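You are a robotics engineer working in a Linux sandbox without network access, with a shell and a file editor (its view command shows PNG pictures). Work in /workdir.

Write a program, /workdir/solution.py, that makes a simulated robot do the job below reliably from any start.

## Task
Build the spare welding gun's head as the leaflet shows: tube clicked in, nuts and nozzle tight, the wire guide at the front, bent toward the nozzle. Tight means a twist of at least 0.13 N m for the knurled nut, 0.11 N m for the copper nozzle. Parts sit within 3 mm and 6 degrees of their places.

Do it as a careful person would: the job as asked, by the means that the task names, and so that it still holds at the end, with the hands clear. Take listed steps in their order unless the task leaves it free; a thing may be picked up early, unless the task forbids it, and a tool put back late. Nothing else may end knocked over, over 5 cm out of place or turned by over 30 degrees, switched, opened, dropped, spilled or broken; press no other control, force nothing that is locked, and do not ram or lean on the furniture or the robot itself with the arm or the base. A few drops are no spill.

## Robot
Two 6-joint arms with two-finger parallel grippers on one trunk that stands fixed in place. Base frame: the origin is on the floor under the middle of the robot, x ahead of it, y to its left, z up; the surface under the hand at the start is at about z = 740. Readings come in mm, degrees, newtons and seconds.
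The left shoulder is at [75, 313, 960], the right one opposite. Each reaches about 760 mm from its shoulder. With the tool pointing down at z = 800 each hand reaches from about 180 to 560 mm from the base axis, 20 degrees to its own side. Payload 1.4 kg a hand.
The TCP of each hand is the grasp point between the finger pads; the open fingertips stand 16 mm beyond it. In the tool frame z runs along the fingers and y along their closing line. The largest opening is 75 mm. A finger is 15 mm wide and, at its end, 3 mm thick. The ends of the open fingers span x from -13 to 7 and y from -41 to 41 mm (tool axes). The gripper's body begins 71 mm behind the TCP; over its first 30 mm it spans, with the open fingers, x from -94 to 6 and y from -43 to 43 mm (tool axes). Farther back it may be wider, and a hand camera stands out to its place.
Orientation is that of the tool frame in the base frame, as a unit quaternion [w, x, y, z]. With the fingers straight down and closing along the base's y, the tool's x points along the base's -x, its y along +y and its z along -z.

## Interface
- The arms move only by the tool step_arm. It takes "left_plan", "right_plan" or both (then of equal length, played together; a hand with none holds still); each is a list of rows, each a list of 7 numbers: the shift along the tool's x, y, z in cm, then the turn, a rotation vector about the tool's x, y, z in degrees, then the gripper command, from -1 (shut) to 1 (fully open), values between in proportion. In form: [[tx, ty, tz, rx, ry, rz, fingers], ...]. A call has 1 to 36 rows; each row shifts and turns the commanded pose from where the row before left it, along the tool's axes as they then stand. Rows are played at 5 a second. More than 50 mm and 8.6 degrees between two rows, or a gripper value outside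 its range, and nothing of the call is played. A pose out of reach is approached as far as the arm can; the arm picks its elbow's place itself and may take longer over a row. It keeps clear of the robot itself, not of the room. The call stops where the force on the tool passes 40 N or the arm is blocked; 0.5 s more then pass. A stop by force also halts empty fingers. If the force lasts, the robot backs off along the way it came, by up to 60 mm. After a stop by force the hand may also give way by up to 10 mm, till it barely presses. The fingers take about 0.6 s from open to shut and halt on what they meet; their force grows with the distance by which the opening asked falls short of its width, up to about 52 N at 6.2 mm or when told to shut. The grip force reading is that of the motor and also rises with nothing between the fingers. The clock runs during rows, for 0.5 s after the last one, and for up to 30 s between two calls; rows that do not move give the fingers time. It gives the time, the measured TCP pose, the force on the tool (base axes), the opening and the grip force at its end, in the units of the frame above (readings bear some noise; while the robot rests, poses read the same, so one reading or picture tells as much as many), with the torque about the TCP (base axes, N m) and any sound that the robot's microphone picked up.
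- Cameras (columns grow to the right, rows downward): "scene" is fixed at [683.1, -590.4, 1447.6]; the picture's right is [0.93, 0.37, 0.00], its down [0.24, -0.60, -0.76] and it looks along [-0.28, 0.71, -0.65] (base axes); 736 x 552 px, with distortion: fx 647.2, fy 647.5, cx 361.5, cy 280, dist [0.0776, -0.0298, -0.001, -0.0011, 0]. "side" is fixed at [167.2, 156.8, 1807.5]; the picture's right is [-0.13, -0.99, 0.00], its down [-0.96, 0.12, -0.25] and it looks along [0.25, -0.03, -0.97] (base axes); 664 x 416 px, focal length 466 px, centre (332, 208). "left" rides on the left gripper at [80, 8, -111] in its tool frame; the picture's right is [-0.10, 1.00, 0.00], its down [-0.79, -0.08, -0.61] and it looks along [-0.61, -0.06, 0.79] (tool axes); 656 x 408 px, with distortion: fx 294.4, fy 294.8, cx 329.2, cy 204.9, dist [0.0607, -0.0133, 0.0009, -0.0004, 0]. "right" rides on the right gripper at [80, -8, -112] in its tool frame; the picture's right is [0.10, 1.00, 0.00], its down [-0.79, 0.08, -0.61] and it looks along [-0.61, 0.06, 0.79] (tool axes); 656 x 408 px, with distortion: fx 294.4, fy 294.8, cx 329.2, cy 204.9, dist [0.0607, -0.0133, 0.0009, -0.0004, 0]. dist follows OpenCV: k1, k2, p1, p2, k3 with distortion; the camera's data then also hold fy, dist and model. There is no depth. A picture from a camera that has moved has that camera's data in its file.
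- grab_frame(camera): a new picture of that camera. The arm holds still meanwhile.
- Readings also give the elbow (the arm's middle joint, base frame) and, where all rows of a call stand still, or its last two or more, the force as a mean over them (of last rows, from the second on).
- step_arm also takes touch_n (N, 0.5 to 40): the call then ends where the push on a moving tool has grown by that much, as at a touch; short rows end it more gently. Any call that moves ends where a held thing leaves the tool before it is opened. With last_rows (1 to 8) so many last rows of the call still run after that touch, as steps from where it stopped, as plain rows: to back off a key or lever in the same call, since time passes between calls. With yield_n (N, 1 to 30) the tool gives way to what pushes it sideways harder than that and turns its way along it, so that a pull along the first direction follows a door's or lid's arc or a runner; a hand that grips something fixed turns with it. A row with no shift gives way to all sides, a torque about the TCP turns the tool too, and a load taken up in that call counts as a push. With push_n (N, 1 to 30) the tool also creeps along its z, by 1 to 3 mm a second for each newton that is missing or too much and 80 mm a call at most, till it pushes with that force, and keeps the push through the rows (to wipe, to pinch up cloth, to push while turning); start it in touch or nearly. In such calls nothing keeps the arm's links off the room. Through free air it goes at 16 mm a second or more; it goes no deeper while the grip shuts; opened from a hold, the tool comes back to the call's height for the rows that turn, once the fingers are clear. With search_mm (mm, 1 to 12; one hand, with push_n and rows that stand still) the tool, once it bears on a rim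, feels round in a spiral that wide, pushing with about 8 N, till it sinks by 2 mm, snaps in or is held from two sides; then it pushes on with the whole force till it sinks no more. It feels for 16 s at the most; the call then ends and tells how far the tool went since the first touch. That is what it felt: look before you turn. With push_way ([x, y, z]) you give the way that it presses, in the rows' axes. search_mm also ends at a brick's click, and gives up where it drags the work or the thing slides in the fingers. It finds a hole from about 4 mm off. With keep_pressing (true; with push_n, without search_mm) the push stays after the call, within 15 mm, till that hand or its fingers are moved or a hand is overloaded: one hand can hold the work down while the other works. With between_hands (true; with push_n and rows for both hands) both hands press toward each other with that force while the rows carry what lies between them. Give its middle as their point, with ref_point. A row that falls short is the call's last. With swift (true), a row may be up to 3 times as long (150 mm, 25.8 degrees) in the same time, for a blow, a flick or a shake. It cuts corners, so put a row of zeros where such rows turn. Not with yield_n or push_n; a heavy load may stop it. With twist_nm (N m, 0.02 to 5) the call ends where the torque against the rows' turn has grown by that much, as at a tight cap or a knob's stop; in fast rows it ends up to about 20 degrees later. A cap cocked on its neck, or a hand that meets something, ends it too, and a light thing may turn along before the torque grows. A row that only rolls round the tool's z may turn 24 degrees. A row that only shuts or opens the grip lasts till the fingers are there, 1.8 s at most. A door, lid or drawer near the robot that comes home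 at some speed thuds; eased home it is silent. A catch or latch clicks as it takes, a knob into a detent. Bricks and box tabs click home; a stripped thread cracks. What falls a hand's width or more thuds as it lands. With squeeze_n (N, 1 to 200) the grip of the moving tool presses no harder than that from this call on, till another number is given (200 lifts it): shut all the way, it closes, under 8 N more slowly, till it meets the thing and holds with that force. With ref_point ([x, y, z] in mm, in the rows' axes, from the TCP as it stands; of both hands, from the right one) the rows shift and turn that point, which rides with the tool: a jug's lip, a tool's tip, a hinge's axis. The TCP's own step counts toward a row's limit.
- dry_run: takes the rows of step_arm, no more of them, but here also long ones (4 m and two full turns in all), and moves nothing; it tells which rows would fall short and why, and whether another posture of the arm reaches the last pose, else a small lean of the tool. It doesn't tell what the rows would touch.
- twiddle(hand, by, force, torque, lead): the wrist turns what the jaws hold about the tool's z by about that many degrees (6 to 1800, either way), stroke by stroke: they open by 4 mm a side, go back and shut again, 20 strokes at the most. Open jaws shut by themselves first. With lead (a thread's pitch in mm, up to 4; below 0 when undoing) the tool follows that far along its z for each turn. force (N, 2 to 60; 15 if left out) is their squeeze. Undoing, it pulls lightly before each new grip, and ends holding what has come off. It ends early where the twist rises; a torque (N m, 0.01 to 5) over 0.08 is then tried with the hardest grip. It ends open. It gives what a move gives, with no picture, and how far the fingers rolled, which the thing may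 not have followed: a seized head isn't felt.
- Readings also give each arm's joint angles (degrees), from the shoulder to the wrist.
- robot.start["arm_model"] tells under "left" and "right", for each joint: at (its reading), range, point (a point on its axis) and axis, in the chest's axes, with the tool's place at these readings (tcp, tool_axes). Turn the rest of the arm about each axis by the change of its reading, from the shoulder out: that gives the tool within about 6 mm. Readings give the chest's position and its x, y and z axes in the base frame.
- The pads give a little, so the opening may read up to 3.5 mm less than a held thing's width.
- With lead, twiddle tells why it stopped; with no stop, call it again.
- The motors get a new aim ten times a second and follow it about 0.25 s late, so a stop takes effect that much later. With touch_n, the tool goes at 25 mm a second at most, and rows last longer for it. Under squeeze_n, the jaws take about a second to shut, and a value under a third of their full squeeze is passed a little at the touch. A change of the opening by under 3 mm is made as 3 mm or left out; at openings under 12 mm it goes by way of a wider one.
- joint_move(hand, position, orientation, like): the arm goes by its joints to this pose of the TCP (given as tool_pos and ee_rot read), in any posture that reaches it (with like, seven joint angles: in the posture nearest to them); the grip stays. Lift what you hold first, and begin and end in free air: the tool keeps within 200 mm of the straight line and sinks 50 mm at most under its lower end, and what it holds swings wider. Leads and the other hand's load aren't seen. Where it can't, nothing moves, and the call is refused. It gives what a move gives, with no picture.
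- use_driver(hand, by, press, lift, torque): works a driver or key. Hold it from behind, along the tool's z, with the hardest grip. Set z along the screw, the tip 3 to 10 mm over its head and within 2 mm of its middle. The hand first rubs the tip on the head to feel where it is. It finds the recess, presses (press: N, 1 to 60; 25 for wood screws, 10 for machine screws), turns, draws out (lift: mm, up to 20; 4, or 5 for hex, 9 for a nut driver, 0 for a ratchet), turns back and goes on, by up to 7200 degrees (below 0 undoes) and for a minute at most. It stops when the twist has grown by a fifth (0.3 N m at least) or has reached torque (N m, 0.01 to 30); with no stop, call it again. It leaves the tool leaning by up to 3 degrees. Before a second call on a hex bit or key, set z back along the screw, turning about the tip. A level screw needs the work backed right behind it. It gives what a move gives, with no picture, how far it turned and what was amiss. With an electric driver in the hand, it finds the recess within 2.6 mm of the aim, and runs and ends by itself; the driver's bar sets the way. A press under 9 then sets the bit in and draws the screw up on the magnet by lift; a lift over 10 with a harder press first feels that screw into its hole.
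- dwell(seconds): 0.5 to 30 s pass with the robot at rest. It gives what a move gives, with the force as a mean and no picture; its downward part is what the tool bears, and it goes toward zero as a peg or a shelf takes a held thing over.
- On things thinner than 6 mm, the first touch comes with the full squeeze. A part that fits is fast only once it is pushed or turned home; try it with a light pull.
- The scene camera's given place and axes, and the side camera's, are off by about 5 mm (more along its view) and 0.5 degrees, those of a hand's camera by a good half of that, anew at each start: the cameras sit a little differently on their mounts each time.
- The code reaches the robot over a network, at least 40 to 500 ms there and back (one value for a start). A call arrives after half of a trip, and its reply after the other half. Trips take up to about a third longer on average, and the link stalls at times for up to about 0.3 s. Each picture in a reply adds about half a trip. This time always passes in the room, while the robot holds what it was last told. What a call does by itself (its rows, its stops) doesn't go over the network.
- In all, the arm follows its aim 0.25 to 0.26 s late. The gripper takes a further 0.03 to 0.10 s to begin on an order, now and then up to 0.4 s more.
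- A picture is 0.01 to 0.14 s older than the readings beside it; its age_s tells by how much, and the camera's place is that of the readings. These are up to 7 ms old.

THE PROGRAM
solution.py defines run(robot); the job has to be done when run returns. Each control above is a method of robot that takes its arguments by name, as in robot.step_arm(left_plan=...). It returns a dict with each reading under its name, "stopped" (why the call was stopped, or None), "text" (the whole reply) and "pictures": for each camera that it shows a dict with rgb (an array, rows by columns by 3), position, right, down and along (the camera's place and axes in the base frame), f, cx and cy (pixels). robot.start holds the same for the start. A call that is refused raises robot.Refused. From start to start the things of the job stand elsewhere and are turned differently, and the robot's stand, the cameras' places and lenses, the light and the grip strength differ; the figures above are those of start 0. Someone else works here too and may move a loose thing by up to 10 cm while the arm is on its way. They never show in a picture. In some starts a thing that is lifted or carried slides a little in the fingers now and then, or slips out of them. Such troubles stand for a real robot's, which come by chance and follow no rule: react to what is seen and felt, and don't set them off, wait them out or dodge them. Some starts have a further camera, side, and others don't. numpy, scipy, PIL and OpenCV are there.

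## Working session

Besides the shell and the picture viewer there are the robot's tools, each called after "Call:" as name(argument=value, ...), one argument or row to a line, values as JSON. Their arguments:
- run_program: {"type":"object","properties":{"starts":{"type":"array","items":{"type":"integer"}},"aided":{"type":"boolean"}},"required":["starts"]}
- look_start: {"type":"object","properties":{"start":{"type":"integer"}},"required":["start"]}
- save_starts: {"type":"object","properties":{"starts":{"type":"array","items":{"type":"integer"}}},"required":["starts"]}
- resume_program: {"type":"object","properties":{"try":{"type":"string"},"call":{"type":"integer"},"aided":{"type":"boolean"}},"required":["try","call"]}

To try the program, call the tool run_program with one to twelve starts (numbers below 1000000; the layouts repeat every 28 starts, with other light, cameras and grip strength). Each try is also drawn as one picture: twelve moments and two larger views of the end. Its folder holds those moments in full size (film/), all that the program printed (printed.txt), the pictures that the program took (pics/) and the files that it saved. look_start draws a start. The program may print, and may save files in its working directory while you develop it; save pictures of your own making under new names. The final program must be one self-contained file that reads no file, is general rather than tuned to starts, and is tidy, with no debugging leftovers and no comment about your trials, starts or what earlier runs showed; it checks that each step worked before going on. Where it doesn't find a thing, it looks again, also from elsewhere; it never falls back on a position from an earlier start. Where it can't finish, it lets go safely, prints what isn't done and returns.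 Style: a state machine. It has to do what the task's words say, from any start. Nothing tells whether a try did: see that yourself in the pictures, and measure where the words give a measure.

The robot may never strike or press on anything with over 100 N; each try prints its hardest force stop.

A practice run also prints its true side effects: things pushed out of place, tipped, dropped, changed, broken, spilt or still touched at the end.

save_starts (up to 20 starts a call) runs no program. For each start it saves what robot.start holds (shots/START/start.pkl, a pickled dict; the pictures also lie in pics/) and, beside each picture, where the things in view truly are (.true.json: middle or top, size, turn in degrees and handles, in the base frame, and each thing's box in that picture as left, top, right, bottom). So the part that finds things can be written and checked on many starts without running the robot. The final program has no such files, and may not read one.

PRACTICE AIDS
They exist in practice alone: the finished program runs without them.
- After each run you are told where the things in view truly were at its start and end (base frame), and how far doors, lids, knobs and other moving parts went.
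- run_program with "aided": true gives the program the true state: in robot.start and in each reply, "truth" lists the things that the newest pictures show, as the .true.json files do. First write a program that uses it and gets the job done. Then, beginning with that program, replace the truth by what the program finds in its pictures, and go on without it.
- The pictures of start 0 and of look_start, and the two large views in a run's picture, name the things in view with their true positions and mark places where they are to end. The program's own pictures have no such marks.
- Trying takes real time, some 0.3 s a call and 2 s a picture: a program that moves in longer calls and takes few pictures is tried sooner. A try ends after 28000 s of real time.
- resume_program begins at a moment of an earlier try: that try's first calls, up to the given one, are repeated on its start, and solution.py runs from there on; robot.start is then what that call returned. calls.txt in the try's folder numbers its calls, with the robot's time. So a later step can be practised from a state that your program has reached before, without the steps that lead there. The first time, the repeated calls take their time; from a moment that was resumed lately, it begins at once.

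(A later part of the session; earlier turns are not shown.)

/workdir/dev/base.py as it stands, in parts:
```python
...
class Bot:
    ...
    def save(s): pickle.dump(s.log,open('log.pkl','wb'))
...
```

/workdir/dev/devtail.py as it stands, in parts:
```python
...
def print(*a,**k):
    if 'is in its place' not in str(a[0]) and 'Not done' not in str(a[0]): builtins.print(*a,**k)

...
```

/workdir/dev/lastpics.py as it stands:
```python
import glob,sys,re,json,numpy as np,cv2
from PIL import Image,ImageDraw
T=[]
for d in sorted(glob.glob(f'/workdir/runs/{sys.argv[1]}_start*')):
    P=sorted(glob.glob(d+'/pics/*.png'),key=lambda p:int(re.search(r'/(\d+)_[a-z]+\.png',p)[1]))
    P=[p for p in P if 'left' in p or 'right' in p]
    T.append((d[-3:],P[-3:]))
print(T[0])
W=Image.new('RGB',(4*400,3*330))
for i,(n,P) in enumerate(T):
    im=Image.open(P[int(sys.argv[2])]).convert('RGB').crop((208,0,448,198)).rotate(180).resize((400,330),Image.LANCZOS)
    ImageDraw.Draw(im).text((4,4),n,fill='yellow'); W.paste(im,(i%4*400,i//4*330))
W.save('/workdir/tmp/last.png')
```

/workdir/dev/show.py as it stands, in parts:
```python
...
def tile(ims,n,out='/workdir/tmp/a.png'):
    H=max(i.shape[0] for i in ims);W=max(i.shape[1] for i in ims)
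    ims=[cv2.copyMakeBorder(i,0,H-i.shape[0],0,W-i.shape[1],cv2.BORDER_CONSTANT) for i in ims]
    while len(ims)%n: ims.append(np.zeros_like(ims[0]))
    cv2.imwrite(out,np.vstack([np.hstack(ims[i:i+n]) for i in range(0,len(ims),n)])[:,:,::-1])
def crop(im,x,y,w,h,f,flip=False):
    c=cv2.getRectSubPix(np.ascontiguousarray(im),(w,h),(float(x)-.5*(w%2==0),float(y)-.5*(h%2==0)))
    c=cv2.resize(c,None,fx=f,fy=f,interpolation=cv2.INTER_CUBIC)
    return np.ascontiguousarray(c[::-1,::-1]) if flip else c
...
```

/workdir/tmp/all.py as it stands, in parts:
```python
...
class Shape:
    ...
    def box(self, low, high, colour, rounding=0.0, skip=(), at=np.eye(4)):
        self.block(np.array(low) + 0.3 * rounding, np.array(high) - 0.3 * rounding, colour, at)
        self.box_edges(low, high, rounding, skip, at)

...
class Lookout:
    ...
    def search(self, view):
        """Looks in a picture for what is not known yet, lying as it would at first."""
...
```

View /workdir/tmp/last.png

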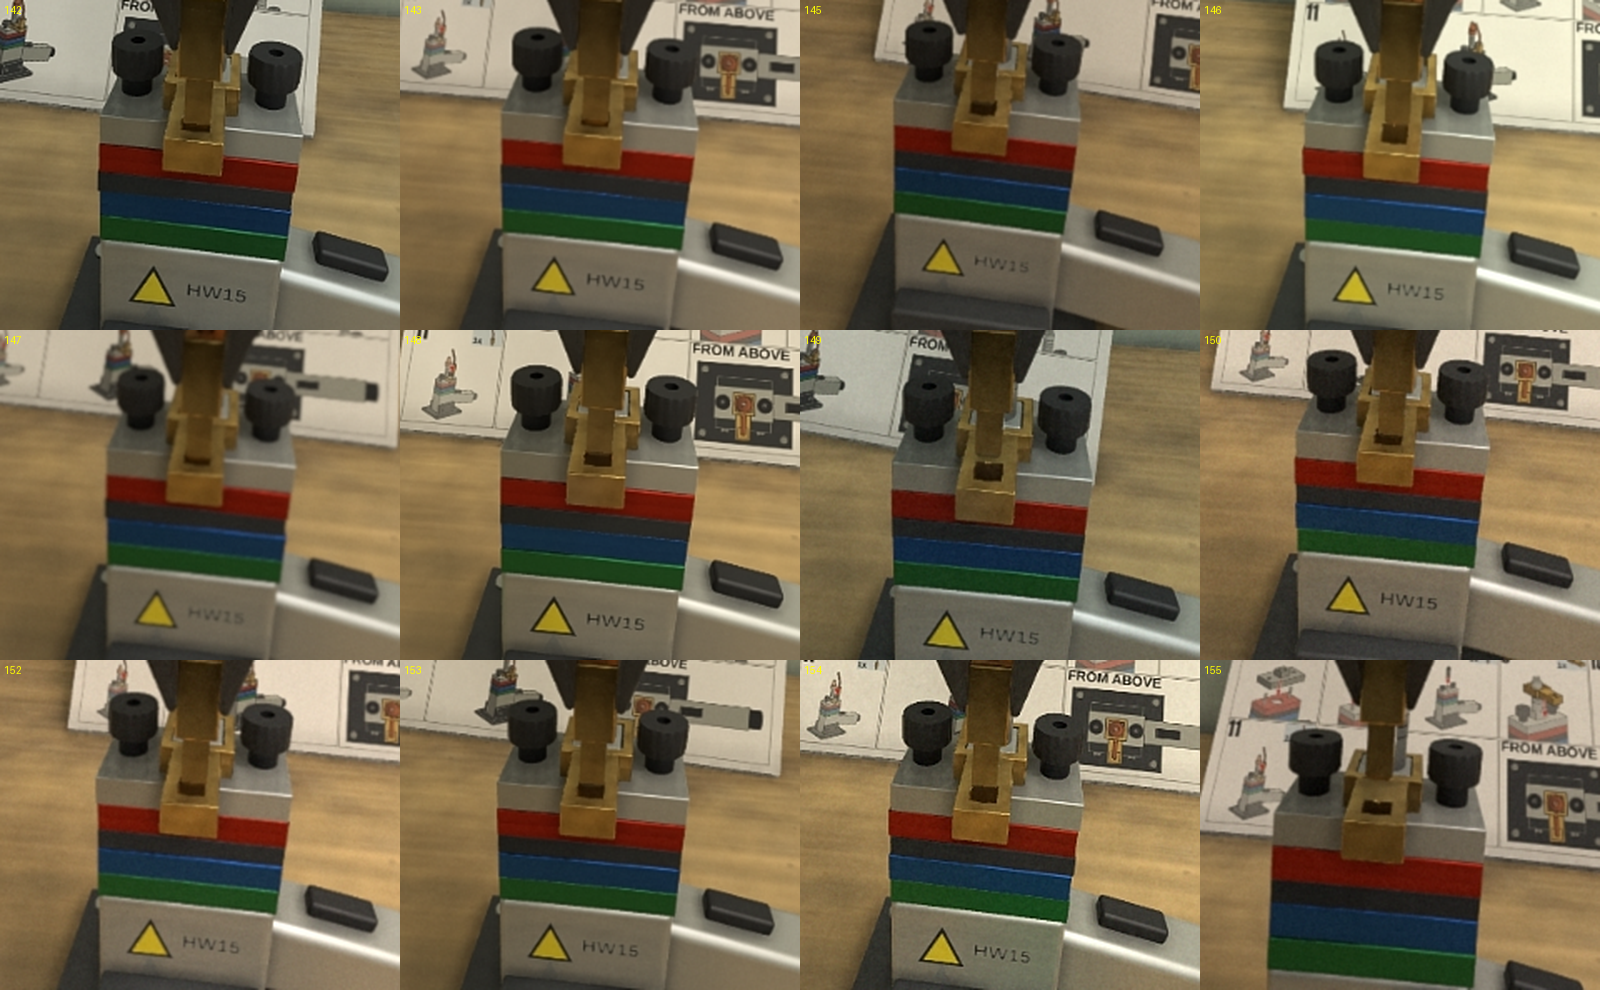

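```bash
cd /workdir; sed -i 's/crop((208,0,448,198))/crop((183,30,473,269))/' dev/lastpics.py; python dev/lastpics.py 052 -1
```

```text
('142', ['/workdir/runs/052_start142/pics/605_right.png', '/workdir/runs/052_start142/pics/607_right.png', '/workdir/runs/052_start142/pics/622_right.png'])
```

View /workdir/tmp/last.png

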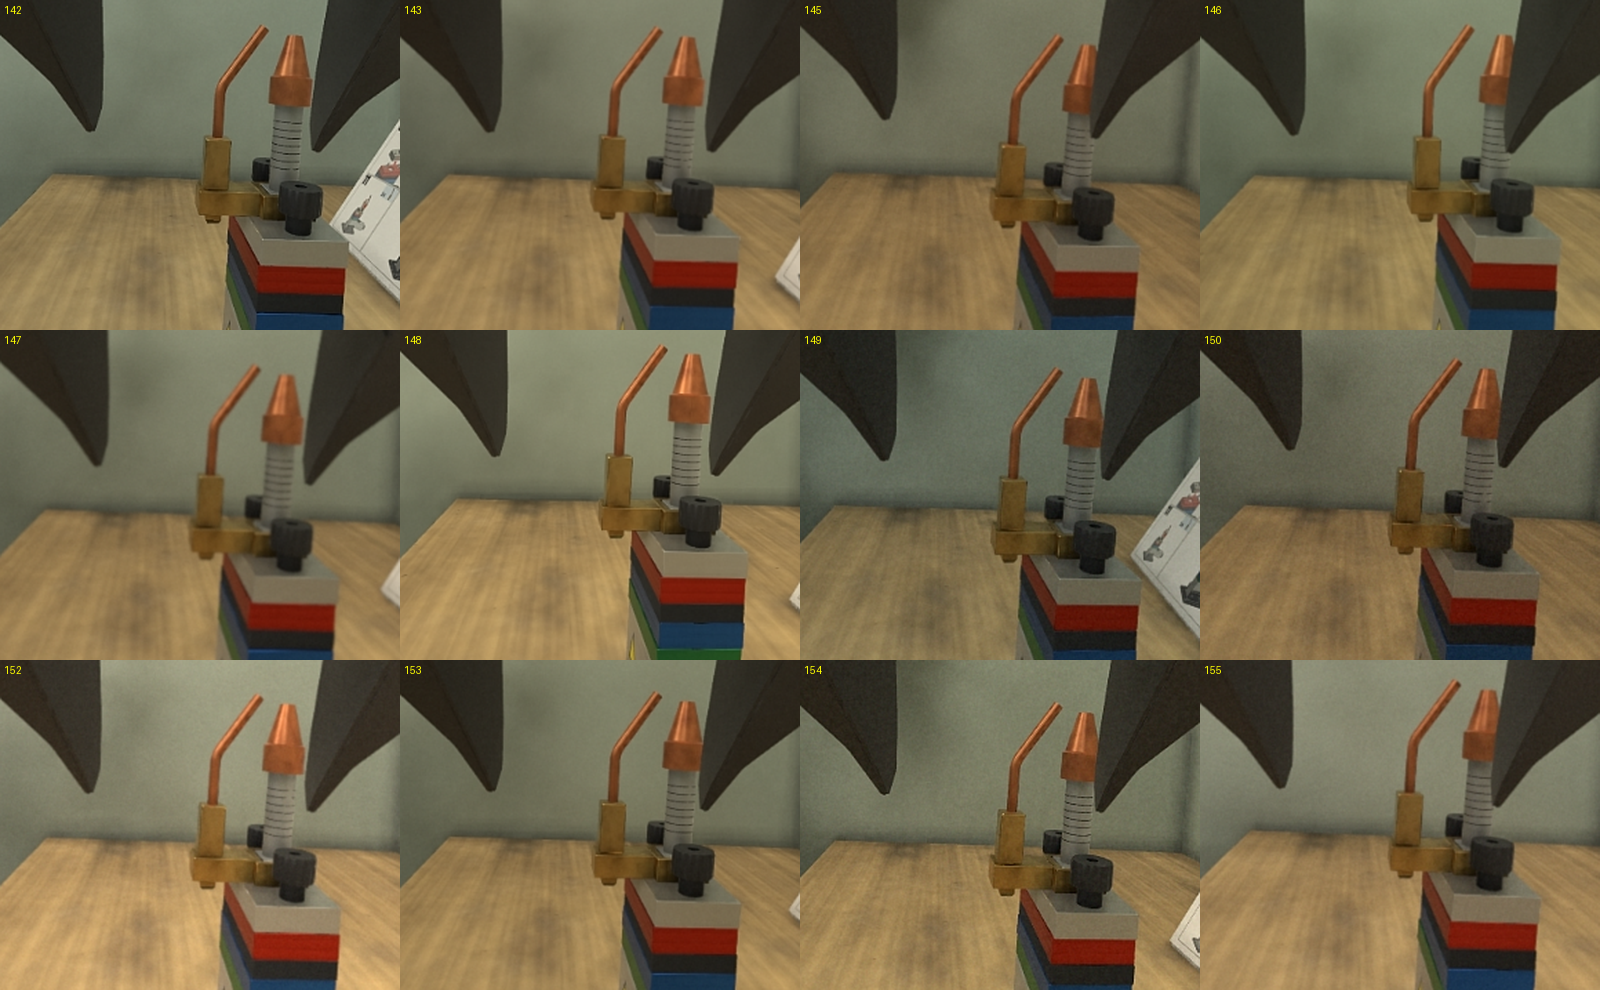

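Call:
run_program(
  starts=[156,157,158,159,144,151,412,413,414,415,417,420],
)

```text
start 156: the program ran to its end; ended at 1789 s after 803 calls; force stops 0; side effects: none; picture: runs/053_start156/film.png
truly, at the start (base frame, mm): collimator lens middle [540.0, 148.0, 746.0], turned 160.0 degrees; focus lens middle [493.0, 237.0, 746.0], turned 151.0 degrees; seal frame middle [325.0, 253.0, 744.0], turned 64.0 degrees; cover glass middle [401.0, 136.0, 746.0], turned -12.0 degrees; front plate middle [360.0, -31.0, 752.0], turned 171.0 degrees; guide arm middle [440.0, -350.0, 746.0], turned 51.0 degrees; wire guide middle [561.0, -232.0, 800.0], turned -90.0 degrees; knurled nut middle [336.0, 51.0, 750.0], turned 67.0 degrees; knurled nut middle [427.0, -196.0, 750.0], turned 155.0 degrees; scale tube middle [483.0, -232.0, 783.0], turned -90.0 degrees; copper nozzle middle [374.0, -176.0, 758.0], turned -120.0 degrees
truly, at the end (base frame, mm): collimator lens middle [498.0, 17.0, 828.0], turned 90.0 degrees; focus lens middle [498.0, 18.0, 840.0], turned 90.0 degrees; seal frame middle [498.0, 17.0, 850.0], turned -90.0 degrees; cover glass middle [498.0, 17.0, 861.0], turned -90.0 degrees; front plate middle [499.0, 18.0, 879.0], turned 90.0 degrees; guide arm middle [482.0, 17.0, 885.0], turned -90.0 degrees; wire guide middle [470.0, 17.0, 925.0], turned -90.0 degrees; knurled nut middle [498.0, -8.0, 889.0], turned -24.0 degrees; knurled nut middle [498.0, 44.0, 889.0], turned -116.0 degrees; scale tube middle [499.0, 18.0, 908.0], turned -22.0 degrees; copper nozzle middle [499.0, 18.0, 954.0], turned -118.0 degrees; blue work t-shirt middle [496.0, -609.0, 777.0], its own corners (two of the hem, then the upper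 outer ends) [[397.0, -649.0, 742.0], [490.0, -575.0, 743.0], [405.0, -495.0, 741.0], [448.0, -665.0, 741.0]], the middle of its top edge [603.0, -506.0, 742.0], 14% lying open
The collimator lens is in its place.
The focus lens is in its place.
The seal frame is in its place.
The cover glass is in its place.
The front plate is in its place.
The knurled nut is in its place.
The knurled nut is in its place.
The scale tube is in its place.
Trouble: the guide arm cannot be brought over its place.
Trouble: the guide arm cannot be brought over its place.
Trouble: the guide arm is not where it was.
The guide arm is in its place.
The copper nozzle is in its place.
The wire guide is in its place.

start 157: the program ran to its end; ended at 1300 s after 599 calls; force stops 0; side effects: none; picture: runs/053_start157/film.png
truly, at the start (base frame, mm): collimator lens middle [424.0, -97.0, 746.0], turned 105.0 degrees; focus lens middle [623.0, 40.0, 746.0], turned 54.0 degrees; seal frame middle [327.0, 156.0, 744.0], turned 59.0 degrees; cover glass middle [469.0, 132.0, 746.0], turned 88.0 degrees; front plate middle [431.0, 228.0, 752.0], turned 115.0 degrees; guide arm middle [568.0, -97.0, 746.0], turned 140.0 degrees; wire guide middle [561.0, -232.0, 800.0], turned -90.0 degrees; knurled nut middle [411.0, -17.0, 750.0], turned -75.0 degrees; knurled nut middle [301.0, -17.0, 750.0], turned -64.0 degrees; scale tube middle [483.0, -232.0, 783.0], turned -90.0 degrees; copper nozzle middle [396.0, -178.0, 749.0], turned 178.0 degrees; blue work t-shirt middle [496.0, -609.0, 777.0], its own corners (two of the hem, then the upper outer ends) [[397.0, -649.0, 742.0], [490.0, -575.0, 743.0], [405.0, -495.0, 741.0], [448.0, -665.0, 741.0]], the middle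 of its top edge [603.0, -506.0, 742.0], 14% lying open
truly, at the end (base frame, mm): collimator lens middle [498.0, 17.0, 828.0], turned 91.0 degrees; focus lens middle [498.0, 18.0, 840.0], turned 90.0 degrees; seal frame middle [498.0, 18.0, 850.0], turned 90.0 degrees; cover glass middle [498.0, 18.0, 861.0], turned 90.0 degrees; front plate middle [498.0, 17.0, 879.0], turned 90.0 degrees; guide arm middle [482.0, 17.0, 885.0], turned -90.0 degrees; wire guide middle [470.0, 17.0, 925.0], turned -90.0 degrees; knurled nut middle [498.0, -8.0, 889.0], turned -142.0 degrees; knurled nut middle [498.0, 44.0, 889.0], turned -30.0 degrees; scale tube middle [498.0, 17.0, 908.0], turned -152.0 degrees; copper nozzle middle [498.0, 17.0, 954.0], turned -165.0 degrees; blue work t-shirt middle [496.0, -609.0, 777.0], its own corners (two of the hem, then the upper outer ends) [[397.0, -649.0, 742.0], [490.0, -575.0, 743.0], [405.0, -495.0, 741.0], [448.0, -665.0, 741.0]], the middle of its top edge [603.0, -506.0, 742.0], 14% lying open
The collimator lens is in its place.
The focus lens is in its place.
The seal frame is in its place.
The cover glass is in its place.
The front plate is in its place.
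The knurled nut is in its place.
The knurled nut is in its place.
The scale tube is in its place.
The guide arm is in its place.
The copper nozzle is in its place.
The wire guide is in its place.

start 158: the program ran to its end; ended at 1380 s after 634 calls; force stops 0; side effects: none; picture: runs/053_start158/film.png
truly, at the start (base frame, mm): collimator lens middle [623.0, 127.0, 746.0], turned 80.0 degrees; focus lens middle [630.0, 343.0, 746.0], turned -160.0 degrees; seal frame middle [320.0, 156.0, 744.0], turned 25.0 degrees; cover glass middle [469.0, 174.0, 746.0], turned 94.0 degrees; front plate middle [436.0, 328.0, 752.0], turned -5.0 degrees; guide arm middle [554.0, -97.0, 746.0], turned 34.0 degrees; wire guide middle [561.0, -232.0, 800.0], turned -90.0 degrees; knurled nut middle [407.0, -51.0, 750.0], turned -70.0 degrees; knurled nut middle [352.0, -31.0, 750.0], turned -17.0 degrees; scale tube middle [483.0, -232.0, 783.0], turned -90.0 degrees; copper nozzle middle [445.0, -144.0, 758.0], turned -51.0 degrees; blue work t-shirt middle [496.0, -609.0, 777.0], its own corners (two of the hem, then the upper outer ends) [[397.0, -649.0, 742.0], [490.0, -575.0, 743.0], [405.0, -495.0, 741.0], [448.0, -665.0, 741.0]], the middle of its top edge [603.0, -506.0, 742.0], 14% lying open
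truly, at the end (base frame, mm): collimator lens middle [498.0, 17.0, 828.0], turned 90.0 degrees; focus lens middle [498.0, 17.0, 840.0], turned 90.0 degrees; seal frame middle [498.0, 17.0, 850.0], turned -90.0 degrees; cover glass middle [498.0, 18.0, 861.0], turned 90.0 degrees; front plate middle [498.0, 18.0, 879.0], turned -90.0 degrees; guide arm middle [482.0, 17.0, 885.0], turned -90.0 degrees; wire guide middle [469.0, 17.0, 924.0], turned -90.0 degrees; knurled nut middle [498.0, -8.0, 889.0], turned -148.0 degrees; knurled nut middle [498.0, 44.0, 889.0], turned 12.0 degrees; scale tube middle [498.0, 18.0, 908.0], turned -154.0 degrees; copper nozzle middle [498.0, 18.0, 954.0], turned 20.0 degrees; blue work t-shirt middle [496.0, -609.0, 777.0], its own corners (two of the hem, then the upper outer ends) [[397.0, -649.0, 742.0], [490.0, -575.0, 743.0], [405.0, -495.0, 741.0], [448.0, -665.0, 741.0]], the middle of its top edge [603.0, -506.0, 742.0], 14% lying open
The collimator lens is in its place.
The focus lens is in its place.
The seal frame is in its place.
The cover glass is in its place.
The front plate is in its place.
The knurled nut is in its place.
The knurled nut is in its place.
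The scale tube is in its place.
The guide arm is in its place.
Trouble: the copper nozzle slipped out of the fingers.
The copper nozzle is in its place.
The wire guide is in its place.

start 159: the program ran to its end; ended at 1314 s after 567 calls; force stops 0; side effects: none; picture: runs/053_start159/film.png
truly, at the start (base frame, mm): collimator lens middle [464.0, 269.0, 746.0], turned 138.0 degrees; focus lens middle [400.0, 164.0, 746.0], turned -91.0 degrees; seal frame middle [552.0, -133.0, 744.0], turned 64.0 degrees; cover glass middle [601.0, 164.0, 746.0], turned -33.0 degrees; front plate middle [302.0, 247.0, 752.0], turned -62.0 degrees; guide arm middle [402.0, -106.0, 746.0], turned -83.0 degrees; wire guide middle [561.0, -232.0, 800.0], turned -90.0 degrees; knurled nut middle [340.0, 147.0, 750.0], turned 0.0 degrees; knurled nut middle [405.0, -58.0, 750.0], turned -57.0 degrees; scale tube middle [483.0, -232.0, 783.0], turned -90.0 degrees; copper nozzle middle [417.0, -254.0, 758.0], turned -112.0 degrees; blue work t-shirt middle [496.0, -608.0, 777.0], its own corners (two of the hem, then the upper outer ends) [[398.0, -648.0, 742.0], [491.0, -575.0, 743.0], [405.0, -495.0, 741.0], [448.0, -665.0, 741.0]], the middle of its top edge [603.0, -506.0, 742.0], 14% lying open
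truly, at the end (base frame, mm): collimator lens middle [498.0, 18.0, 828.0], turned 90.0 degrees; focus lens middle [498.0, 18.0, 840.0], turned -90.0 degrees; seal frame middle [498.0, 18.0, 850.0], turned 90.0 degrees; cover glass middle [498.0, 18.0, 861.0], turned -90.0 degrees; front plate middle [498.0, 18.0, 879.0], turned -90.0 degrees; guide arm middle [482.0, 17.0, 885.0], turned -90.0 degrees; wire guide middle [470.0, 17.0, 925.0], turned -90.0 degrees; knurled nut middle [498.0, -8.0, 889.0], turned -29.0 degrees; knurled nut middle [498.0, 44.0, 889.0], turned -100.0 degrees; scale tube middle [498.0, 18.0, 908.0], turned -20.0 degrees; copper nozzle middle [498.0, 18.0, 954.0], turned -9.0 degrees; blue work t-shirt middle [496.0, -608.0, 777.0], its own corners (two of the hem, then the upper outer ends) [[398.0, -648.0, 742.0], [491.0, -575.0, 743.0], [405.0, -495.0, 741.0], [448.0, -665.0, 741.0]], the middle of its top edge [603.0, -506.0, 742.0], 14% lying open
The collimator lens is in its place.
The focus lens is in its place.
The seal frame is in its place.
The cover glass is in its place.
The front plate is in its place.
The knurled nut is in its place.
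The knurled nut is in its place.
The scale tube is in its place.
The guide arm is in its place.
The copper nozzle is in its place.
The wire guide is in its place.

start 144: the program ran to its end; ended at 1185 s after 562 calls; force stops 0; side effects: none; picture: runs/053_start144/film.png
truly, at the start (base frame, mm): collimator lens middle [347.0, 443.0, 746.0], turned 79.0 degrees; focus lens middle [199.0, 435.0, 746.0], turned -129.0 degrees; seal frame middle [490.0, 395.0, 744.0], turned 157.0 degrees; cover glass middle [195.0, 580.0, 746.0], turned 153.0 degrees; front plate middle [576.0, 309.0, 752.0], turned 152.0 degrees; guide arm middle [439.0, 125.0, 746.0], turned 139.0 degrees; wire guide middle [632.0, 162.0, 800.0], turned -45.0 degrees; knurled nut middle [230.0, 296.0, 750.0], turned -50.0 degrees; knurled nut middle [321.0, 257.0, 750.0], turned 81.0 degrees; scale tube middle [576.0, 107.0, 783.0], turned -45.0 degrees; copper nozzle middle [579.0, 29.0, 758.0], turned -36.0 degrees; gun leaflet middle [625.0, 516.0, 873.0], turned -47.0 degrees
truly, at the end (base frame, mm): collimator lens middle [410.0, 294.0, 828.0], turned -45.0 degrees; focus lens middle [411.0, 294.0, 840.0], turned 135.0 degrees; seal frame middle [410.0, 294.0, 850.0], turned 135.0 degrees; cover glass middle [410.0, 294.0, 861.0], turned -45.0 degrees; front plate middle [410.0, 295.0, 879.0], turned 135.0 degrees; guide arm middle [398.0, 283.0, 885.0], turned -45.0 degrees; wire guide middle [390.0, 274.0, 924.0], turned -45.0 degrees; knurled nut middle [392.0, 313.0, 889.0], turned 4.0 degrees; knurled nut middle [429.0, 276.0, 889.0], turned 41.0 degrees; scale tube middle [410.0, 295.0, 908.0], turned -110.0 degrees; copper nozzle middle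 [410.0, 295.0, 954.0], turned 35.0 degrees; gun leaflet middle [625.0, 516.0, 873.0], turned -47.0 degrees
The collimator lens is in its place.
Trouble: the focus lens is not where it was.
The focus lens is in its place.
The seal frame is in its place.
The cover glass is in its place.
The front plate is in its place.
The knurled nut is in its place.
The knurled nut is in its place.
The scale tube is in its place.
The guide arm is in its place.
The copper nozzle is in its place.
The wire guide is in its place.

start 151: the program ran to its end; ended at 1575 s after 675 calls; force stops 0; side effects: none; picture: runs/053_start151/film.png
truly, at the start (base frame, mm): collimator lens middle [653.0, -18.0, 746.0], turned 64.0 degrees; focus lens middle [568.0, 278.0, 746.0], turned 32.0 degrees; seal frame middle [355.0, 5.0, 744.0], turned 109.0 degrees; cover glass middle [447.0, 303.0, 746.0], turned 73.0 degrees; front plate middle [441.0, 147.0, 752.0], turned -169.0 degrees; guide arm middle [499.0, -72.0, 746.0], turned -125.0 degrees; wire guide middle [611.0, -182.0, 800.0], turned -90.0 degrees; knurled nut middle [532.0, 173.0, 750.0], turned -68.0 degrees; knurled nut middle [420.0, -24.0, 750.0], turned -116.0 degrees; scale tube middle [533.0, -182.0, 783.0], turned -90.0 degrees; copper nozzle middle [330.0, -111.0, 758.0], turned -102.0 degrees
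truly, at the end (base frame, mm): collimator lens middle [548.0, 67.0, 828.0], turned 90.0 degrees; focus lens middle [548.0, 67.0, 840.0], turned 90.0 degrees; seal frame middle [548.0, 67.0, 850.0], turned 90.0 degrees; cover glass middle [548.0, 68.0, 861.0], turned 90.0 degrees; front plate middle [548.0, 67.0, 879.0], turned -90.0 degrees; guide arm middle [532.0, 67.0, 885.0], turned -90.0 degrees; wire guide middle [519.0, 67.0, 924.0], turned -90.0 degrees; knurled nut middle [548.0, 42.0, 889.0], turned -124.0 degrees; knurled nut middle [548.0, 94.0, 889.0], turned -165.0 degrees; scale tube middle [548.0, 67.0, 908.0], turned -130.0 degrees; copper nozzle middle [548.0, 67.0, 954.0], turned -125.0 degrees; blue work t-shirt middle [546.0, -559.0, 777.0], its own corners (two of the hem, then the upper outer ends) [[447.0, -599.0, 742.0], [540.0, -525.0, 743.0], [455.0, -445.0, 741.0], [498.0, -615.0, 741.0]], the middle of its top edge [653.0, -456.0, 742.0], 14% lying open
The collimator lens is in its place.
The focus lens is in its place.
The seal frame is in its place.
The cover glass is in its place.
The front plate is in its place.
Trouble: the knurled nut is not between the fingers.
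The knurled nut is in its place.
The knurled nut is in its place.
The scale tube is in its place.
The guide arm is in its place.
The copper nozzle is in its place.
The wire guide is in its place.

start 412: the program ran to its end; ended at 1821 s after 1057 calls; force stops 0; side effects: gh nut0 on the floor; picture: runs/053_start412/film.png
truly, at the start (base frame, mm): collimator lens middle [329.0, 85.0, 746.0], turned 111.0 degrees; focus lens middle [453.0, 62.0, 746.0], turned -158.0 degrees; seal frame middle [612.0, -147.0, 744.0], turned 77.0 degrees; cover glass middle [422.0, 194.0, 746.0], turned 125.0 degrees; front plate middle [554.0, 142.0, 752.0], turned -103.0 degrees; guide arm middle [599.0, -52.0, 746.0], turned -23.0 degrees; wire guide middle [561.0, -332.0, 800.0], turned -90.0 degrees; knurled nut middle [285.0, -123.0, 750.0], turned -11.0 degrees; knurled nut middle [397.0, -55.0, 750.0], turned 23.0 degrees; scale tube middle [483.0, -332.0, 783.0], turned -90.0 degrees; copper nozzle middle [357.0, -196.0, 758.0], turned -56.0 degrees
truly, at the end (base frame, mm): collimator lens middle [498.0, -83.0, 828.0], turned 90.0 degrees; focus lens middle [498.0, -83.0, 840.0], turned -90.0 degrees; seal frame middle [498.0, -83.0, 850.0], turned 90.0 degrees; cover glass middle [498.0, -82.0, 861.0], turned 90.0 degrees; front plate middle [498.0, -83.0, 879.0], turned -90.0 degrees; guide arm middle [599.0, -52.0, 746.0], turned -23.0 degrees; wire guide middle [561.0, -332.0, 800.0], turned -90.0 degrees; knurled nut middle [599.0, -1308.0, 10.0], turned -158.0 degrees; knurled nut middle [498.0, -56.0, 889.0], turned -49.0 degrees; scale tube middle [483.0, -332.0, 783.0], turned -90.0 degrees; copper nozzle middle [357.0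, -196.0, 758.0], turned -56.0 degrees
The collimator lens is in its place.
The focus lens is in its place.
The seal frame is in its place.
The cover glass is in its place.
The front plate is in its place.
The knurled nut is in its place.
Trouble: the knurled nut does not sit in its place.
Trouble: the knurled nut was not found.
Trouble: the knurled nut was not found.
Trouble: the knurled nut was not found.
Trouble: the knurled nut was not found.
Trouble: the knurled nut was not found.
Trouble: the knurled nut was not found.
Trouble: the knurled nut was not found.
Trouble: the knurled nut was not found.
Trouble: the knurled nut was not found.
Trouble: the knurled nut was not found.
Trouble: the knurled nut was not found.
Trouble: the knurled nut was not found.
Not done: knurled nut.
Not done: scale tube.
Not done: guide arm.
Not done: copper nozzle.
Not done: wire guide.

start 413: the program ran to its end; ended at 1354 s after 646 calls; force stops 0; side effects: none; picture: runs/053_start413/film.png
truly, at the start (base frame, mm): collimator lens middle [316.0, 280.0, 746.0], turned -18.0 degrees; focus lens middle [439.0, 274.0, 746.0], turned 78.0 degrees; seal frame middle [633.0, 351.0, 744.0], turned 35.0 degrees; cover glass middle [577.0, 234.0, 746.0], turned -142.0 degrees; front plate middle [634.0, -41.0, 752.0], turned -178.0 degrees; guide arm middle [452.0, -95.0, 746.0], turned 55.0 degrees; wire guide middle [561.0, -182.0, 800.0], turned -90.0 degrees; knurled nut middle [286.0, 205.0, 750.0], turned -54.0 degrees; knurled nut middle [451.0, -37.0, 750.0], turned -50.0 degrees; scale tube middle [483.0, -182.0, 783.0], turned -90.0 degrees; copper nozzle middle [300.0, -133.0, 758.0], turned -92.0 degrees
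truly, at the end (base frame, mm): collimator lens middle [498.0, 68.0, 828.0], turned 90.0 degrees; focus lens middle [498.0, 67.0, 840.0], turned -90.0 degrees; seal frame middle [498.0, 67.0, 850.0], turned -90.0 degrees; cover glass middle [498.0, 68.0, 861.0], turned 91.0 degrees; front plate middle [498.0, 67.0, 879.0], turned -90.0 degrees; guide arm middle [482.0, 67.0, 885.0], turned -90.0 degrees; wire guide middle [470.0, 66.0, 925.0], turned -90.0 degrees; knurled nut middle [498.0, 94.0, 889.0], turned 28.0 degrees; knurled nut middle [498.0, 42.0, 889.0], turned -106.0 degrees; scale tube middle [498.0, 67.0, 908.0], turned -165.0 degrees; copper nozzle middle [498.0, 67.0, 954.0], turned -87.0 degrees; blue work t-shirt middle [496.0, -559.0, 777.0], its own corners (two of the hem, then the upper outer ends) [[397.0, -599.0, 742.0], [490.0, -525.0, 743.0], [405.0, -445.0, 741.0], [448.0, -615.0, 741.0]], the middle of its top edge [603.0, -456.0, 742.0], 14% lying open
The collimator lens is in its place.
The focus lens is in its place.
The seal frame is in its place.
The cover glass is in its place.
The front plate is in its place.
The knurled nut is in its place.
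The knurled nut is in its place.
The scale tube is in its place.
Trouble: the guide arm cannot be brought over its place.
Trouble: the right arm did not get to its goal.
The guide arm is in its place.
The copper nozzle is in its place.
The wire guide is in its place.

start 414: the program ran to its end; ended at 1357 s after 585 calls; force stops 0; side effects: none; picture: runs/053_start414/film.png
truly, at the start (base frame, mm): collimator lens middle [618.0, 471.0, 746.0], turned -141.0 degrees; focus lens middle [664.0, 334.0, 746.0], turned 78.0 degrees; seal frame middle [335.0, 247.0, 744.0], turned 14.0 degrees; cover glass middle [361.0, 415.0, 746.0], turned -114.0 degrees; front plate middle [528.0, 355.0, 752.0], turned 96.0 degrees; guide arm middle [530.0, -16.0, 746.0], turned 168.0 degrees; wire guide middle [561.0, -132.0, 800.0], turned -90.0 degrees; knurled nut middle [299.0, 55.0, 750.0], turned 110.0 degrees; knurled nut middle [452.0, 214.0, 750.0], turned -50.0 degrees; scale tube middle [483.0, -132.0, 783.0], turned -90.0 degrees; copper nozzle middle [428.0, -109.0, 758.0], turned -85.0 degrees; blue work t-shirt middle [496.0, -508.0, 777.0], its own corners (two of the hem, then the upper outer ends) [[398.0, -548.0, 742.0], [491.0, -475.0, 743.0], [405.0, -395.0, 741.0], [448.0, -565.0, 741.0]], the middle of its top edge [603.0, -406.0, 742.0], 14% lying open
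truly, at the end (base frame, mm): collimator lens middle [498.0, 118.0, 828.0], turned 90.0 degrees; focus lens middle [498.0, 118.0, 840.0], turned -90.0 degrees; seal frame middle [498.0, 118.0, 850.0], turned 90.0 degrees; cover glass middle [498.0, 118.0, 861.0], turned -90.0 degrees; front plate middle [498.0, 118.0, 879.0], turned -90.0 degrees; guide arm middle [482.0, 117.0, 885.0], turned -90.0 degrees; wire guide middle [469.0, 117.0, 925.0], turned -90.0 degrees; knurled nut middle [498.0, 144.0, 889.0], turned -77.0 degrees; knurled nut middle [498.0, 92.0, 889.0], turned 160.0 degrees; scale tube middle [498.0, 118.0, 908.0], turned -118.0 degrees; copper nozzle middle [498.0, 118.0, 954.0], turned -67.0 degrees; blue work t-shirt middle [496.0, -508.0, 777.0], its own corners (two of the hem, then the upper outer ends) [[398.0, -548.0, 742.0], [491.0, -475.0, 743.0], [405.0, -395.0, 741.0], [448.0, -565.0, 741.0]], the middle of its top edge [603.0, -406.0, 742.0], 14% lying open
The collimator lens is in its place.
The focus lens is in its place.
The seal frame is in its place.
The cover glass is in its place.
The front plate is in its place.
The knurled nut is in its place.
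The knurled nut is in its place.
The scale tube is in its place.
The guide arm is in its place.
The copper nozzle is in its place.
The wire guide is in its place.

start 415: the program ran to its end; ended at 2021 s after 761 calls; force stops 0; side effects: none; picture: runs/053_start415/film.png
truly, at the start (base frame, mm): collimator lens middle [508.0, 150.0, 746.0], turned -86.0 degrees; focus lens middle [299.0, 159.0, 746.0], turned 78.0 degrees; seal frame middle [621.0, 166.0, 744.0], turned 133.0 degrees; cover glass middle [508.0, 276.0, 746.0], turned 12.0 degrees; front plate middle [628.0, 0.0, 752.0], turned -7.0 degrees; guide arm middle [422.0, 154.0, 746.0], turned -52.0 degrees; wire guide middle [561.0, -232.0, 800.0], turned -90.0 degrees; knurled nut middle [341.0, -66.0, 750.0], turned -95.0 degrees; knurled nut middle [396.0, 46.0, 750.0], turned -30.0 degrees; scale tube middle [483.0, -232.0, 783.0], turned -90.0 degrees; copper nozzle middle [406.0, -208.0, 749.0], turned -135.0 degrees; blue work t-shirt middle [496.0, -609.0, 777.0], its own corners (two of the hem, then the upper outer ends) [[397.0, -649.0, 742.0], [490.0, -575.0, 743.0], [405.0, -495.0, 741.0], [448.0, -665.0, 741.0]], the middle of its top edge [603.0, -506.0, 742.0], 14% lying open
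truly, at the end (base frame, mm): collimator lens middle [498.0, 17.0, 828.0], turned -90.0 degrees; focus lens middle [498.0, 17.0, 840.0], turned 90.0 degrees; seal frame middle [498.0, 18.0, 850.0], turned 90.0 degrees; cover glass middle [498.0, 17.0, 861.0], turned -90.0 degrees; front plate middle [498.0, 17.0, 879.0], turned -90.0 degrees; guide arm middle [482.0, 17.0, 885.0], turned -90.0 degrees; wire guide middle [470.0, 16.0, 924.0], turned -90.0 degrees; knurled nut middle [498.0, 44.0, 889.0], turned -74.0 degrees; knurled nut middle [498.0, -8.0, 889.0], turned -106.0 degrees; scale tube middle [498.0, 17.0, 908.0], turned -13.0 degrees; copper nozzle middle [498.0, 17.0, 954.0], turned -9.0 degrees; blue work t-shirt middle [496.0, -609.0, 777.0], its own corners (two of the hem, then the upper outer ends) [[397.0, -649.0, 742.0], [490.0, -575.0, 743.0], [405.0, -495.0, 741.0], [448.0, -665.0, 741.0]], the middle of its top edge [603.0, -506.0, 742.0], 14% lying open
The collimator lens is in its place.
The focus lens is in its place.
The seal frame is in its place.
The cover glass is in its place.
The front plate is in its place.
The knurled nut is in its place.
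Trouble: the knurled nut is not where it was.
Trouble: the knurled nut has missed its thread.
Trouble: the left hand was stopped.
Trouble: the left hand was stopped.
Trouble: the left hand was stopped.
Trouble: the knurled nut is not between the fingers.
Trouble: the left hand was stopped.
Trouble: the knurled nut is not between the fingers.
The knurled nut is in its place.
The scale tube is in its place.
The guide arm is in its place.
Trouble: the copper nozzle slipped out of the fingers.
The copper nozzle is in its place.
The wire guide is in its place.

start 417: the program ran to its end; ended at 1194 s after 558 calls; force stops 0; side effects: none; picture: runs/053_start417/film.png
truly, at the start (base frame, mm): collimator lens middle [623.0, 328.0, 746.0], turned -13.0 degrees; focus lens middle [636.0, 219.0, 746.0], turned 96.0 degrees; seal frame middle [384.0, 330.0, 744.0], turned -172.0 degrees; cover glass middle [479.0, 421.0, 746.0], turned 141.0 degrees; front plate middle [328.0, 142.0, 752.0], turned -172.0 degrees; guide arm middle [377.0, -188.0, 746.0], turned -57.0 degrees; wire guide middle [561.0, -132.0, 800.0], turned -90.0 degrees; knurled nut middle [354.0, 263.0, 750.0], turned 164.0 degrees; knurled nut middle [323.0, 60.0, 750.0], turned 30.0 degrees; scale tube middle [483.0, -132.0, 783.0], turned -90.0 degrees; copper nozzle middle [392.0, 1.0, 758.0], turned -120.0 degrees; blue work t-shirt middle [496.0, -508.0, 777.0], its own corners (two of the hem, then the upper outer ends) [[398.0, -548.0, 742.0], [491.0, -475.0, 743.0], [405.0, -395.0, 741.0], [448.0, -565.0, 741.0]], the middle of its top edge [603.0, -406.0, 742.0], 14% lying open
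truly, at the end (base frame, mm): collimator lens middle [498.0, 118.0, 828.0], turned -90.0 degrees; focus lens middle [498.0, 118.0, 840.0], turned 90.0 degrees; seal frame middle [498.0, 118.0, 850.0], turned -90.0 degrees; cover glass middle [498.0, 118.0, 861.0], turned -90.0 degrees; front plate middle [498.0, 118.0, 879.0], turned -90.0 degrees; guide arm middle [482.0, 118.0, 885.0], turned -90.0 degrees; wire guide middle [469.0, 118.0, 924.0], turned -90.0 degrees; knurled nut middle [498.0, 92.0, 889.0], turned -134.0 degrees; knurled nut middle [498.0, 144.0, 889.0], turned 92.0 degrees; scale tube middle [498.0, 118.0, 908.0], turned -99.0 degrees; copper nozzle middle [498.0, 118.0, 954.0], turned -65.0 degrees; blue work t-shirt middle [496.0, -508.0, 777.0], its own corners (two of the hem, then the upper outer ends) [[398.0, -548.0, 742.0], [491.0, -475.0, 743.0], [405.0, -395.0, 741.0], [448.0, -565.0, 741.0]], the middle of its top edge [603.0, -406.0, 742.0], 14% lying open
The collimator lens is in its place.
The focus lens is in its place.
The seal frame is in its place.
The cover glass is in its place.
The front plate is in its place.
The knurled nut is in its place.
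The knurled nut is in its place.
The scale tube is in its place.
The guide arm is in its place.
The copper nozzle is in its place.
The wire guide is in its place.

start 420: the program ran to its end; ended at 1294 s after 572 calls; force stops 0; side effects: none; picture: runs/053_start420/film.png
truly, at the start (base frame, mm): collimator lens middle [354.0, 302.0, 746.0], turned 110.0 degrees; focus lens middle [538.0, 261.0, 746.0], turned 149.0 degrees; seal frame middle [503.0, 400.0, 744.0], turned 180.0 degrees; cover glass middle [614.0, 359.0, 746.0], turned 39.0 degrees; front plate middle [368.0, 173.0, 752.0], turned -41.0 degrees; guide arm middle [563.0, 161.0, 746.0], turned 60.0 degrees; wire guide middle [561.0, -182.0, 800.0], turned -90.0 degrees; knurled nut middle [448.0, 187.0, 750.0], turned -75.0 degrees; knurled nut middle [378.0, 87.0, 750.0], turned 177.0 degrees; scale tube middle [483.0, -182.0, 783.0], turned -90.0 degrees; copper nozzle middle [397.0, -244.0, 749.0], turned 171.0 degrees
truly, at the end (base frame, mm): collimator lens middle [498.0, 68.0, 828.0], turned -90.0 degrees; focus lens middle [498.0, 68.0, 840.0], turned 90.0 degrees; seal frame middle [498.0, 67.0, 850.0], turned 90.0 degrees; cover glass middle [498.0, 67.0, 861.0], turned -89.0 degrees; front plate middle [498.0, 67.0, 879.0], turned -90.0 degrees; guide arm middle [482.0, 67.0, 885.0], turned -90.0 degrees; wire guide middle [470.0, 66.0, 925.0], turned -90.0 degrees; knurled nut middle [498.0, 42.0, 889.0], turned -76.0 degrees; knurled nut middle [498.0, 94.0, 889.0], turned -18.0 degrees; scale tube middle [498.0, 67.0, 908.0], turned -153.0 degrees; copper nozzle middle [498.0, 67.0, 954.0], turned 53.0 degrees; blue work t-shirt middle [496.0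, -559.0, 777.0], its own corners (two of the hem, then the upper outer ends) [[397.0, -599.0, 742.0], [490.0, -525.0, 743.0], [405.0, -445.0, 741.0], [448.0, -615.0, 741.0]], the middle of its top edge [603.0, -456.0, 742.0], 14% lying open
The collimator lens is in its place.
The focus lens is in its place.
The seal frame is in its place.
The cover glass is in its place.
The front plate is in its place.
The knurled nut is in its place.
The knurled nut is in its place.
The scale tube is in its place.
The guide arm is in its place.
The copper nozzle is in its place.
The wire guide is in its place.
```

```bash
cd /workdir; cp -r src tmp/src_053; cp solution.py tmp/solution_053.py; d=runs/053_start412; ls $d/pics | grep png | sort -n | tr '\n' ' ' | cut -c1-1500; echo; ls $d/film; cat $d/pics/$(ls $d/pics | grep json | sort -n | sed -n 30p) | tr -d '\n ' | cut -c1-900; echo; sed -n 240,340p $d/calls.txt | awk '{printf "%s:%s%s ",$1,$2,substr($4,1,1)}'; grep -v step_arm $d/calls.txt | grep -v grab | head -3
```

```text
000_left.png 000_right.png 000_scene.png 000_side.png 003_right.png 006_right.png 008_right.png 011_right.png 013_right.png 016_right.png 020_left.png 022_left.png 025_left.png 027_left.png 030_left.png 032_left.png 036_right.png 040_right.png 050_right.png 052_right.png 065_right.png 068_right.png 071_right.png 073_right.png 075_right.png 086_right.png 089_right.png 100_right.png 102_right.png 106_right.png 115_right.png 117_right.png 120_right.png 122_right.png 124_right.png 134_right.png 139_left.png 142_left.png 151_left.png 153_left.png 155_left.png 158_left.png 170_left.png 173_left.png 176_left.png 185_left.png 187_left.png 189_left.png 192_left.png 194_left.png 203_left.png 207_right.png 210_right.png 219_right.png 221_right.png 224_right.png 230_right.png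 232_right.png 235_right.png 313_right.png 315_right.png 318_right.png 325_right.png 327_right.png 334_right.png 336_right.png 338_right.png 340_right.png 345_right.png 347_right.png 350_right.png 352_right.png 354_right.png 357_left.png 359_left.png 361_left.png 363_left.png 366_right.png 368_right.png 370_right.png 374_left.png 376_left.png 379_right.png 382_left.png 384_left.png 387_right.png 390_left.png 393_right.png 396_right.png 399_left.png 402_right.png 405_left.png 407_left.png 410_right.png 412_right.png 414_right.png 416_right.png 418_right.png 421_right.png 426_right.png 428_right.png 430_right.png 432_right.png 434_right.png 436_right.png 438_right.png 440_right.png 442_right.png 444_right.png 446_right

00_0s.png
01_54s.png
02_102s.png
03_167s.png
04_263s.png
05_433s.png
06_611s.png
07_802s.png
08_991s.png
09_1221s.png
10_1506s.png
11_1821s.png
{"position":[532.4,-269.6,826.9],"right":[-0.8352,0.5499,0.0011],"down":[0.2149,0.3245,0.9212],"along":[0.5062,0.7696,-0.3892],"f":294.4,"cx":329.2,"cy":204.9,"fy":294.8,"dist":[0.0607,-0.0133,0.0009,-0.0004,0],"model":"radial","age_s":0.13}

240:486.1s 241:490.8s 242:492.0s 243:499.0s 244:503.7s 245:504.9s 246:511.5s 247:516.1s 248:517.4s 249:524.0s 250:528.6s 251:529.8s 252:536.5s 253:541.1s 254:542.3s 255:548.9s 256:553.6s 257:554.8s 258:563.0s 259:566.8s 260:568.0s 261:570.8s 262:573.1s 263:573.9s 264:574.7s 265:575.9s 266:577.1s 267:579.1s 268:579.2g 269:592.6s 270:592.8g 271:594.2s 272:595.2s 273:595.3g 274:596.5s 275:597.4s 276:598.2s 277:599.4s 278:600.4s 279:606.8s 280:606.9g 281:609.1s 282:609.3g 283:611.5s 284:612.5s 285:615.3s 286:617.8s 287:619.8s 288:619.9g 289:625.5s 290:625.6g 291:628.2s 292:628.4g 293:632.5s 294:632.6g 295:633.8j 296:635.0s 297:636.8s 298:639.5s 299:639.6g 300:642.5s 301:642.6g 302:646.1s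 303:646.3g 304:649.1s 305:649.3g 306:651.7s 307:651.8g 308:654.6s 309:658.5s 310:658.6g 311:661.6s 312:661.7g 313:663.6s 314:663.9g 315:666.0s 316:666.2g 317:670.1s 318:673.0s 319:673.1g 320:675.3s 321:675.4g 322:678.9s 323:679.0g 324:682.2s 325:685.4s 326:685.5g 327:688.5s 328:688.6g 329:690.6s 330:692.9s 331:693.0g 332:695.9s 333:698.3s 334:698.4g 335:700.6s 336:700.7g 337:703.8s 338:705.7s 339:705.8g 340:709.2s 295 633.8 s joint_move
372 761.8 s joint_move
432 855.7 s joint_move
```

```bash
cd /workdir; cat > dev/tilep.py <<'E'
"tilep.py dir first last [x0 y0 x1 y1] [cols]: tiles the hand pictures with file numbers in the range"
import glob,sys,re
from PIL import Image,ImageDraw
d,a,b=sys.argv[1],int(sys.argv[2]),int(sys.argv[3]); box=tuple(map(int,sys.argv[4:8])) or (0,0,656,408); cols=int(sys.argv[8]) if len(sys.argv)>8 else 3
num=lambda p:int(re.search(r'/(\d+)_[a-z]+\.png',p)[1])
P=[p for p in sorted(glob.glob(f'/workdir/runs/{d}/pics/*.png'),key=num) if a<=num(p)<=b]
w=1600//cols; h=w*(box[3]-box[1])//(box[2]-box[0])
W=Image.new('RGB',(cols*w,-(-len(P)//cols)*h))
for i,p in enumerate(P):
    im=Image.open(p).convert('RGB').crop(box).rotate(180).resize((w,h),Image.LANCZOS)
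    ImageDraw.Draw(im).text((4,4),p.split('/')[-1],fill='yellow'); W.paste(im,(i%cols*w,i//cols*h))
W.save('/workdir/tmp/tile.png'); print(len(P),W.size)
E
python dev/tilep.py 053_start412 313 340 150 20 510 330 4
```

```text
9 (1600, 1032)
```

View /workdir/tmp/tile.png

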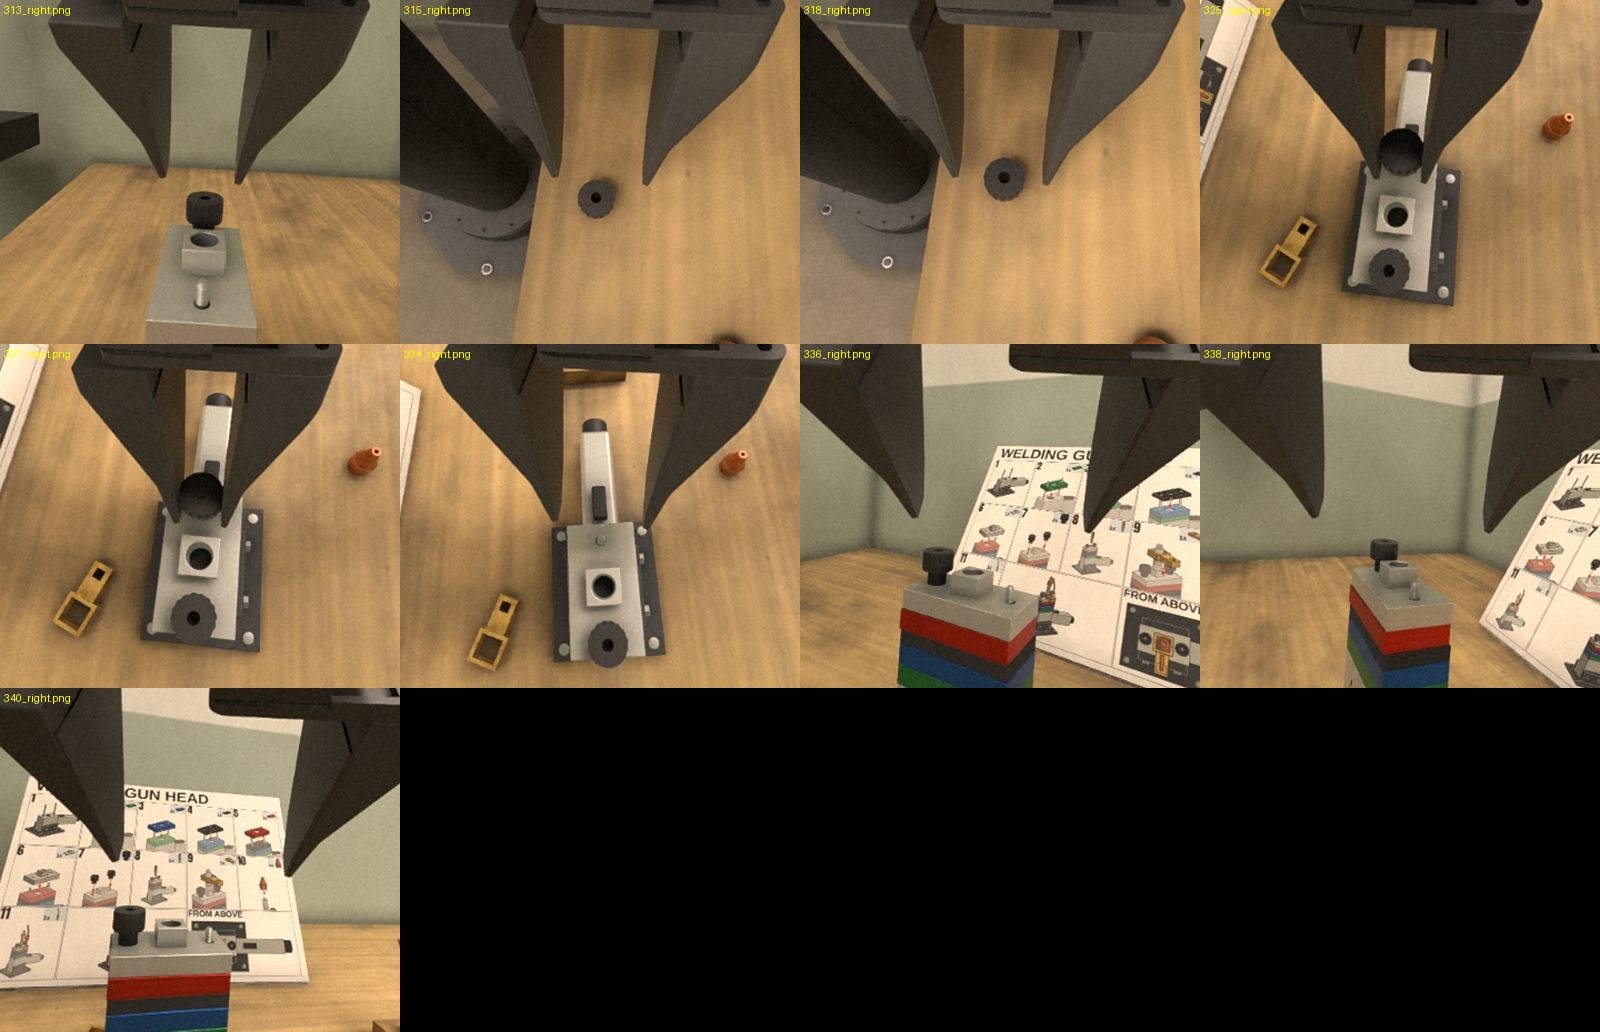

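```bash
cd /workdir; python - <<'E'
from PIL import Image,ImageDraw
d='runs/053_start412/pics/'
P=['207_right','210_right','219_right','221_right','224_right','230_right','318_right','325_right','327_right','334_right']
W=Image.new('RGB',(1600,800))
for i,p in enumerate(P):
    im=Image.open(d+p+'.png').convert('RGB').crop((270,90,390,240)).rotate(180).resize((320,400),Image.LANCZOS).point(lambda v:int(255*(v/255)**0.55))
    ImageDraw.Draw(im).text((4,4),p,fill='yellow'); W.paste(im,(i%5*320,i//5*400))
W.save('tmp/tile.png')
E
```

```text
(no output)
```

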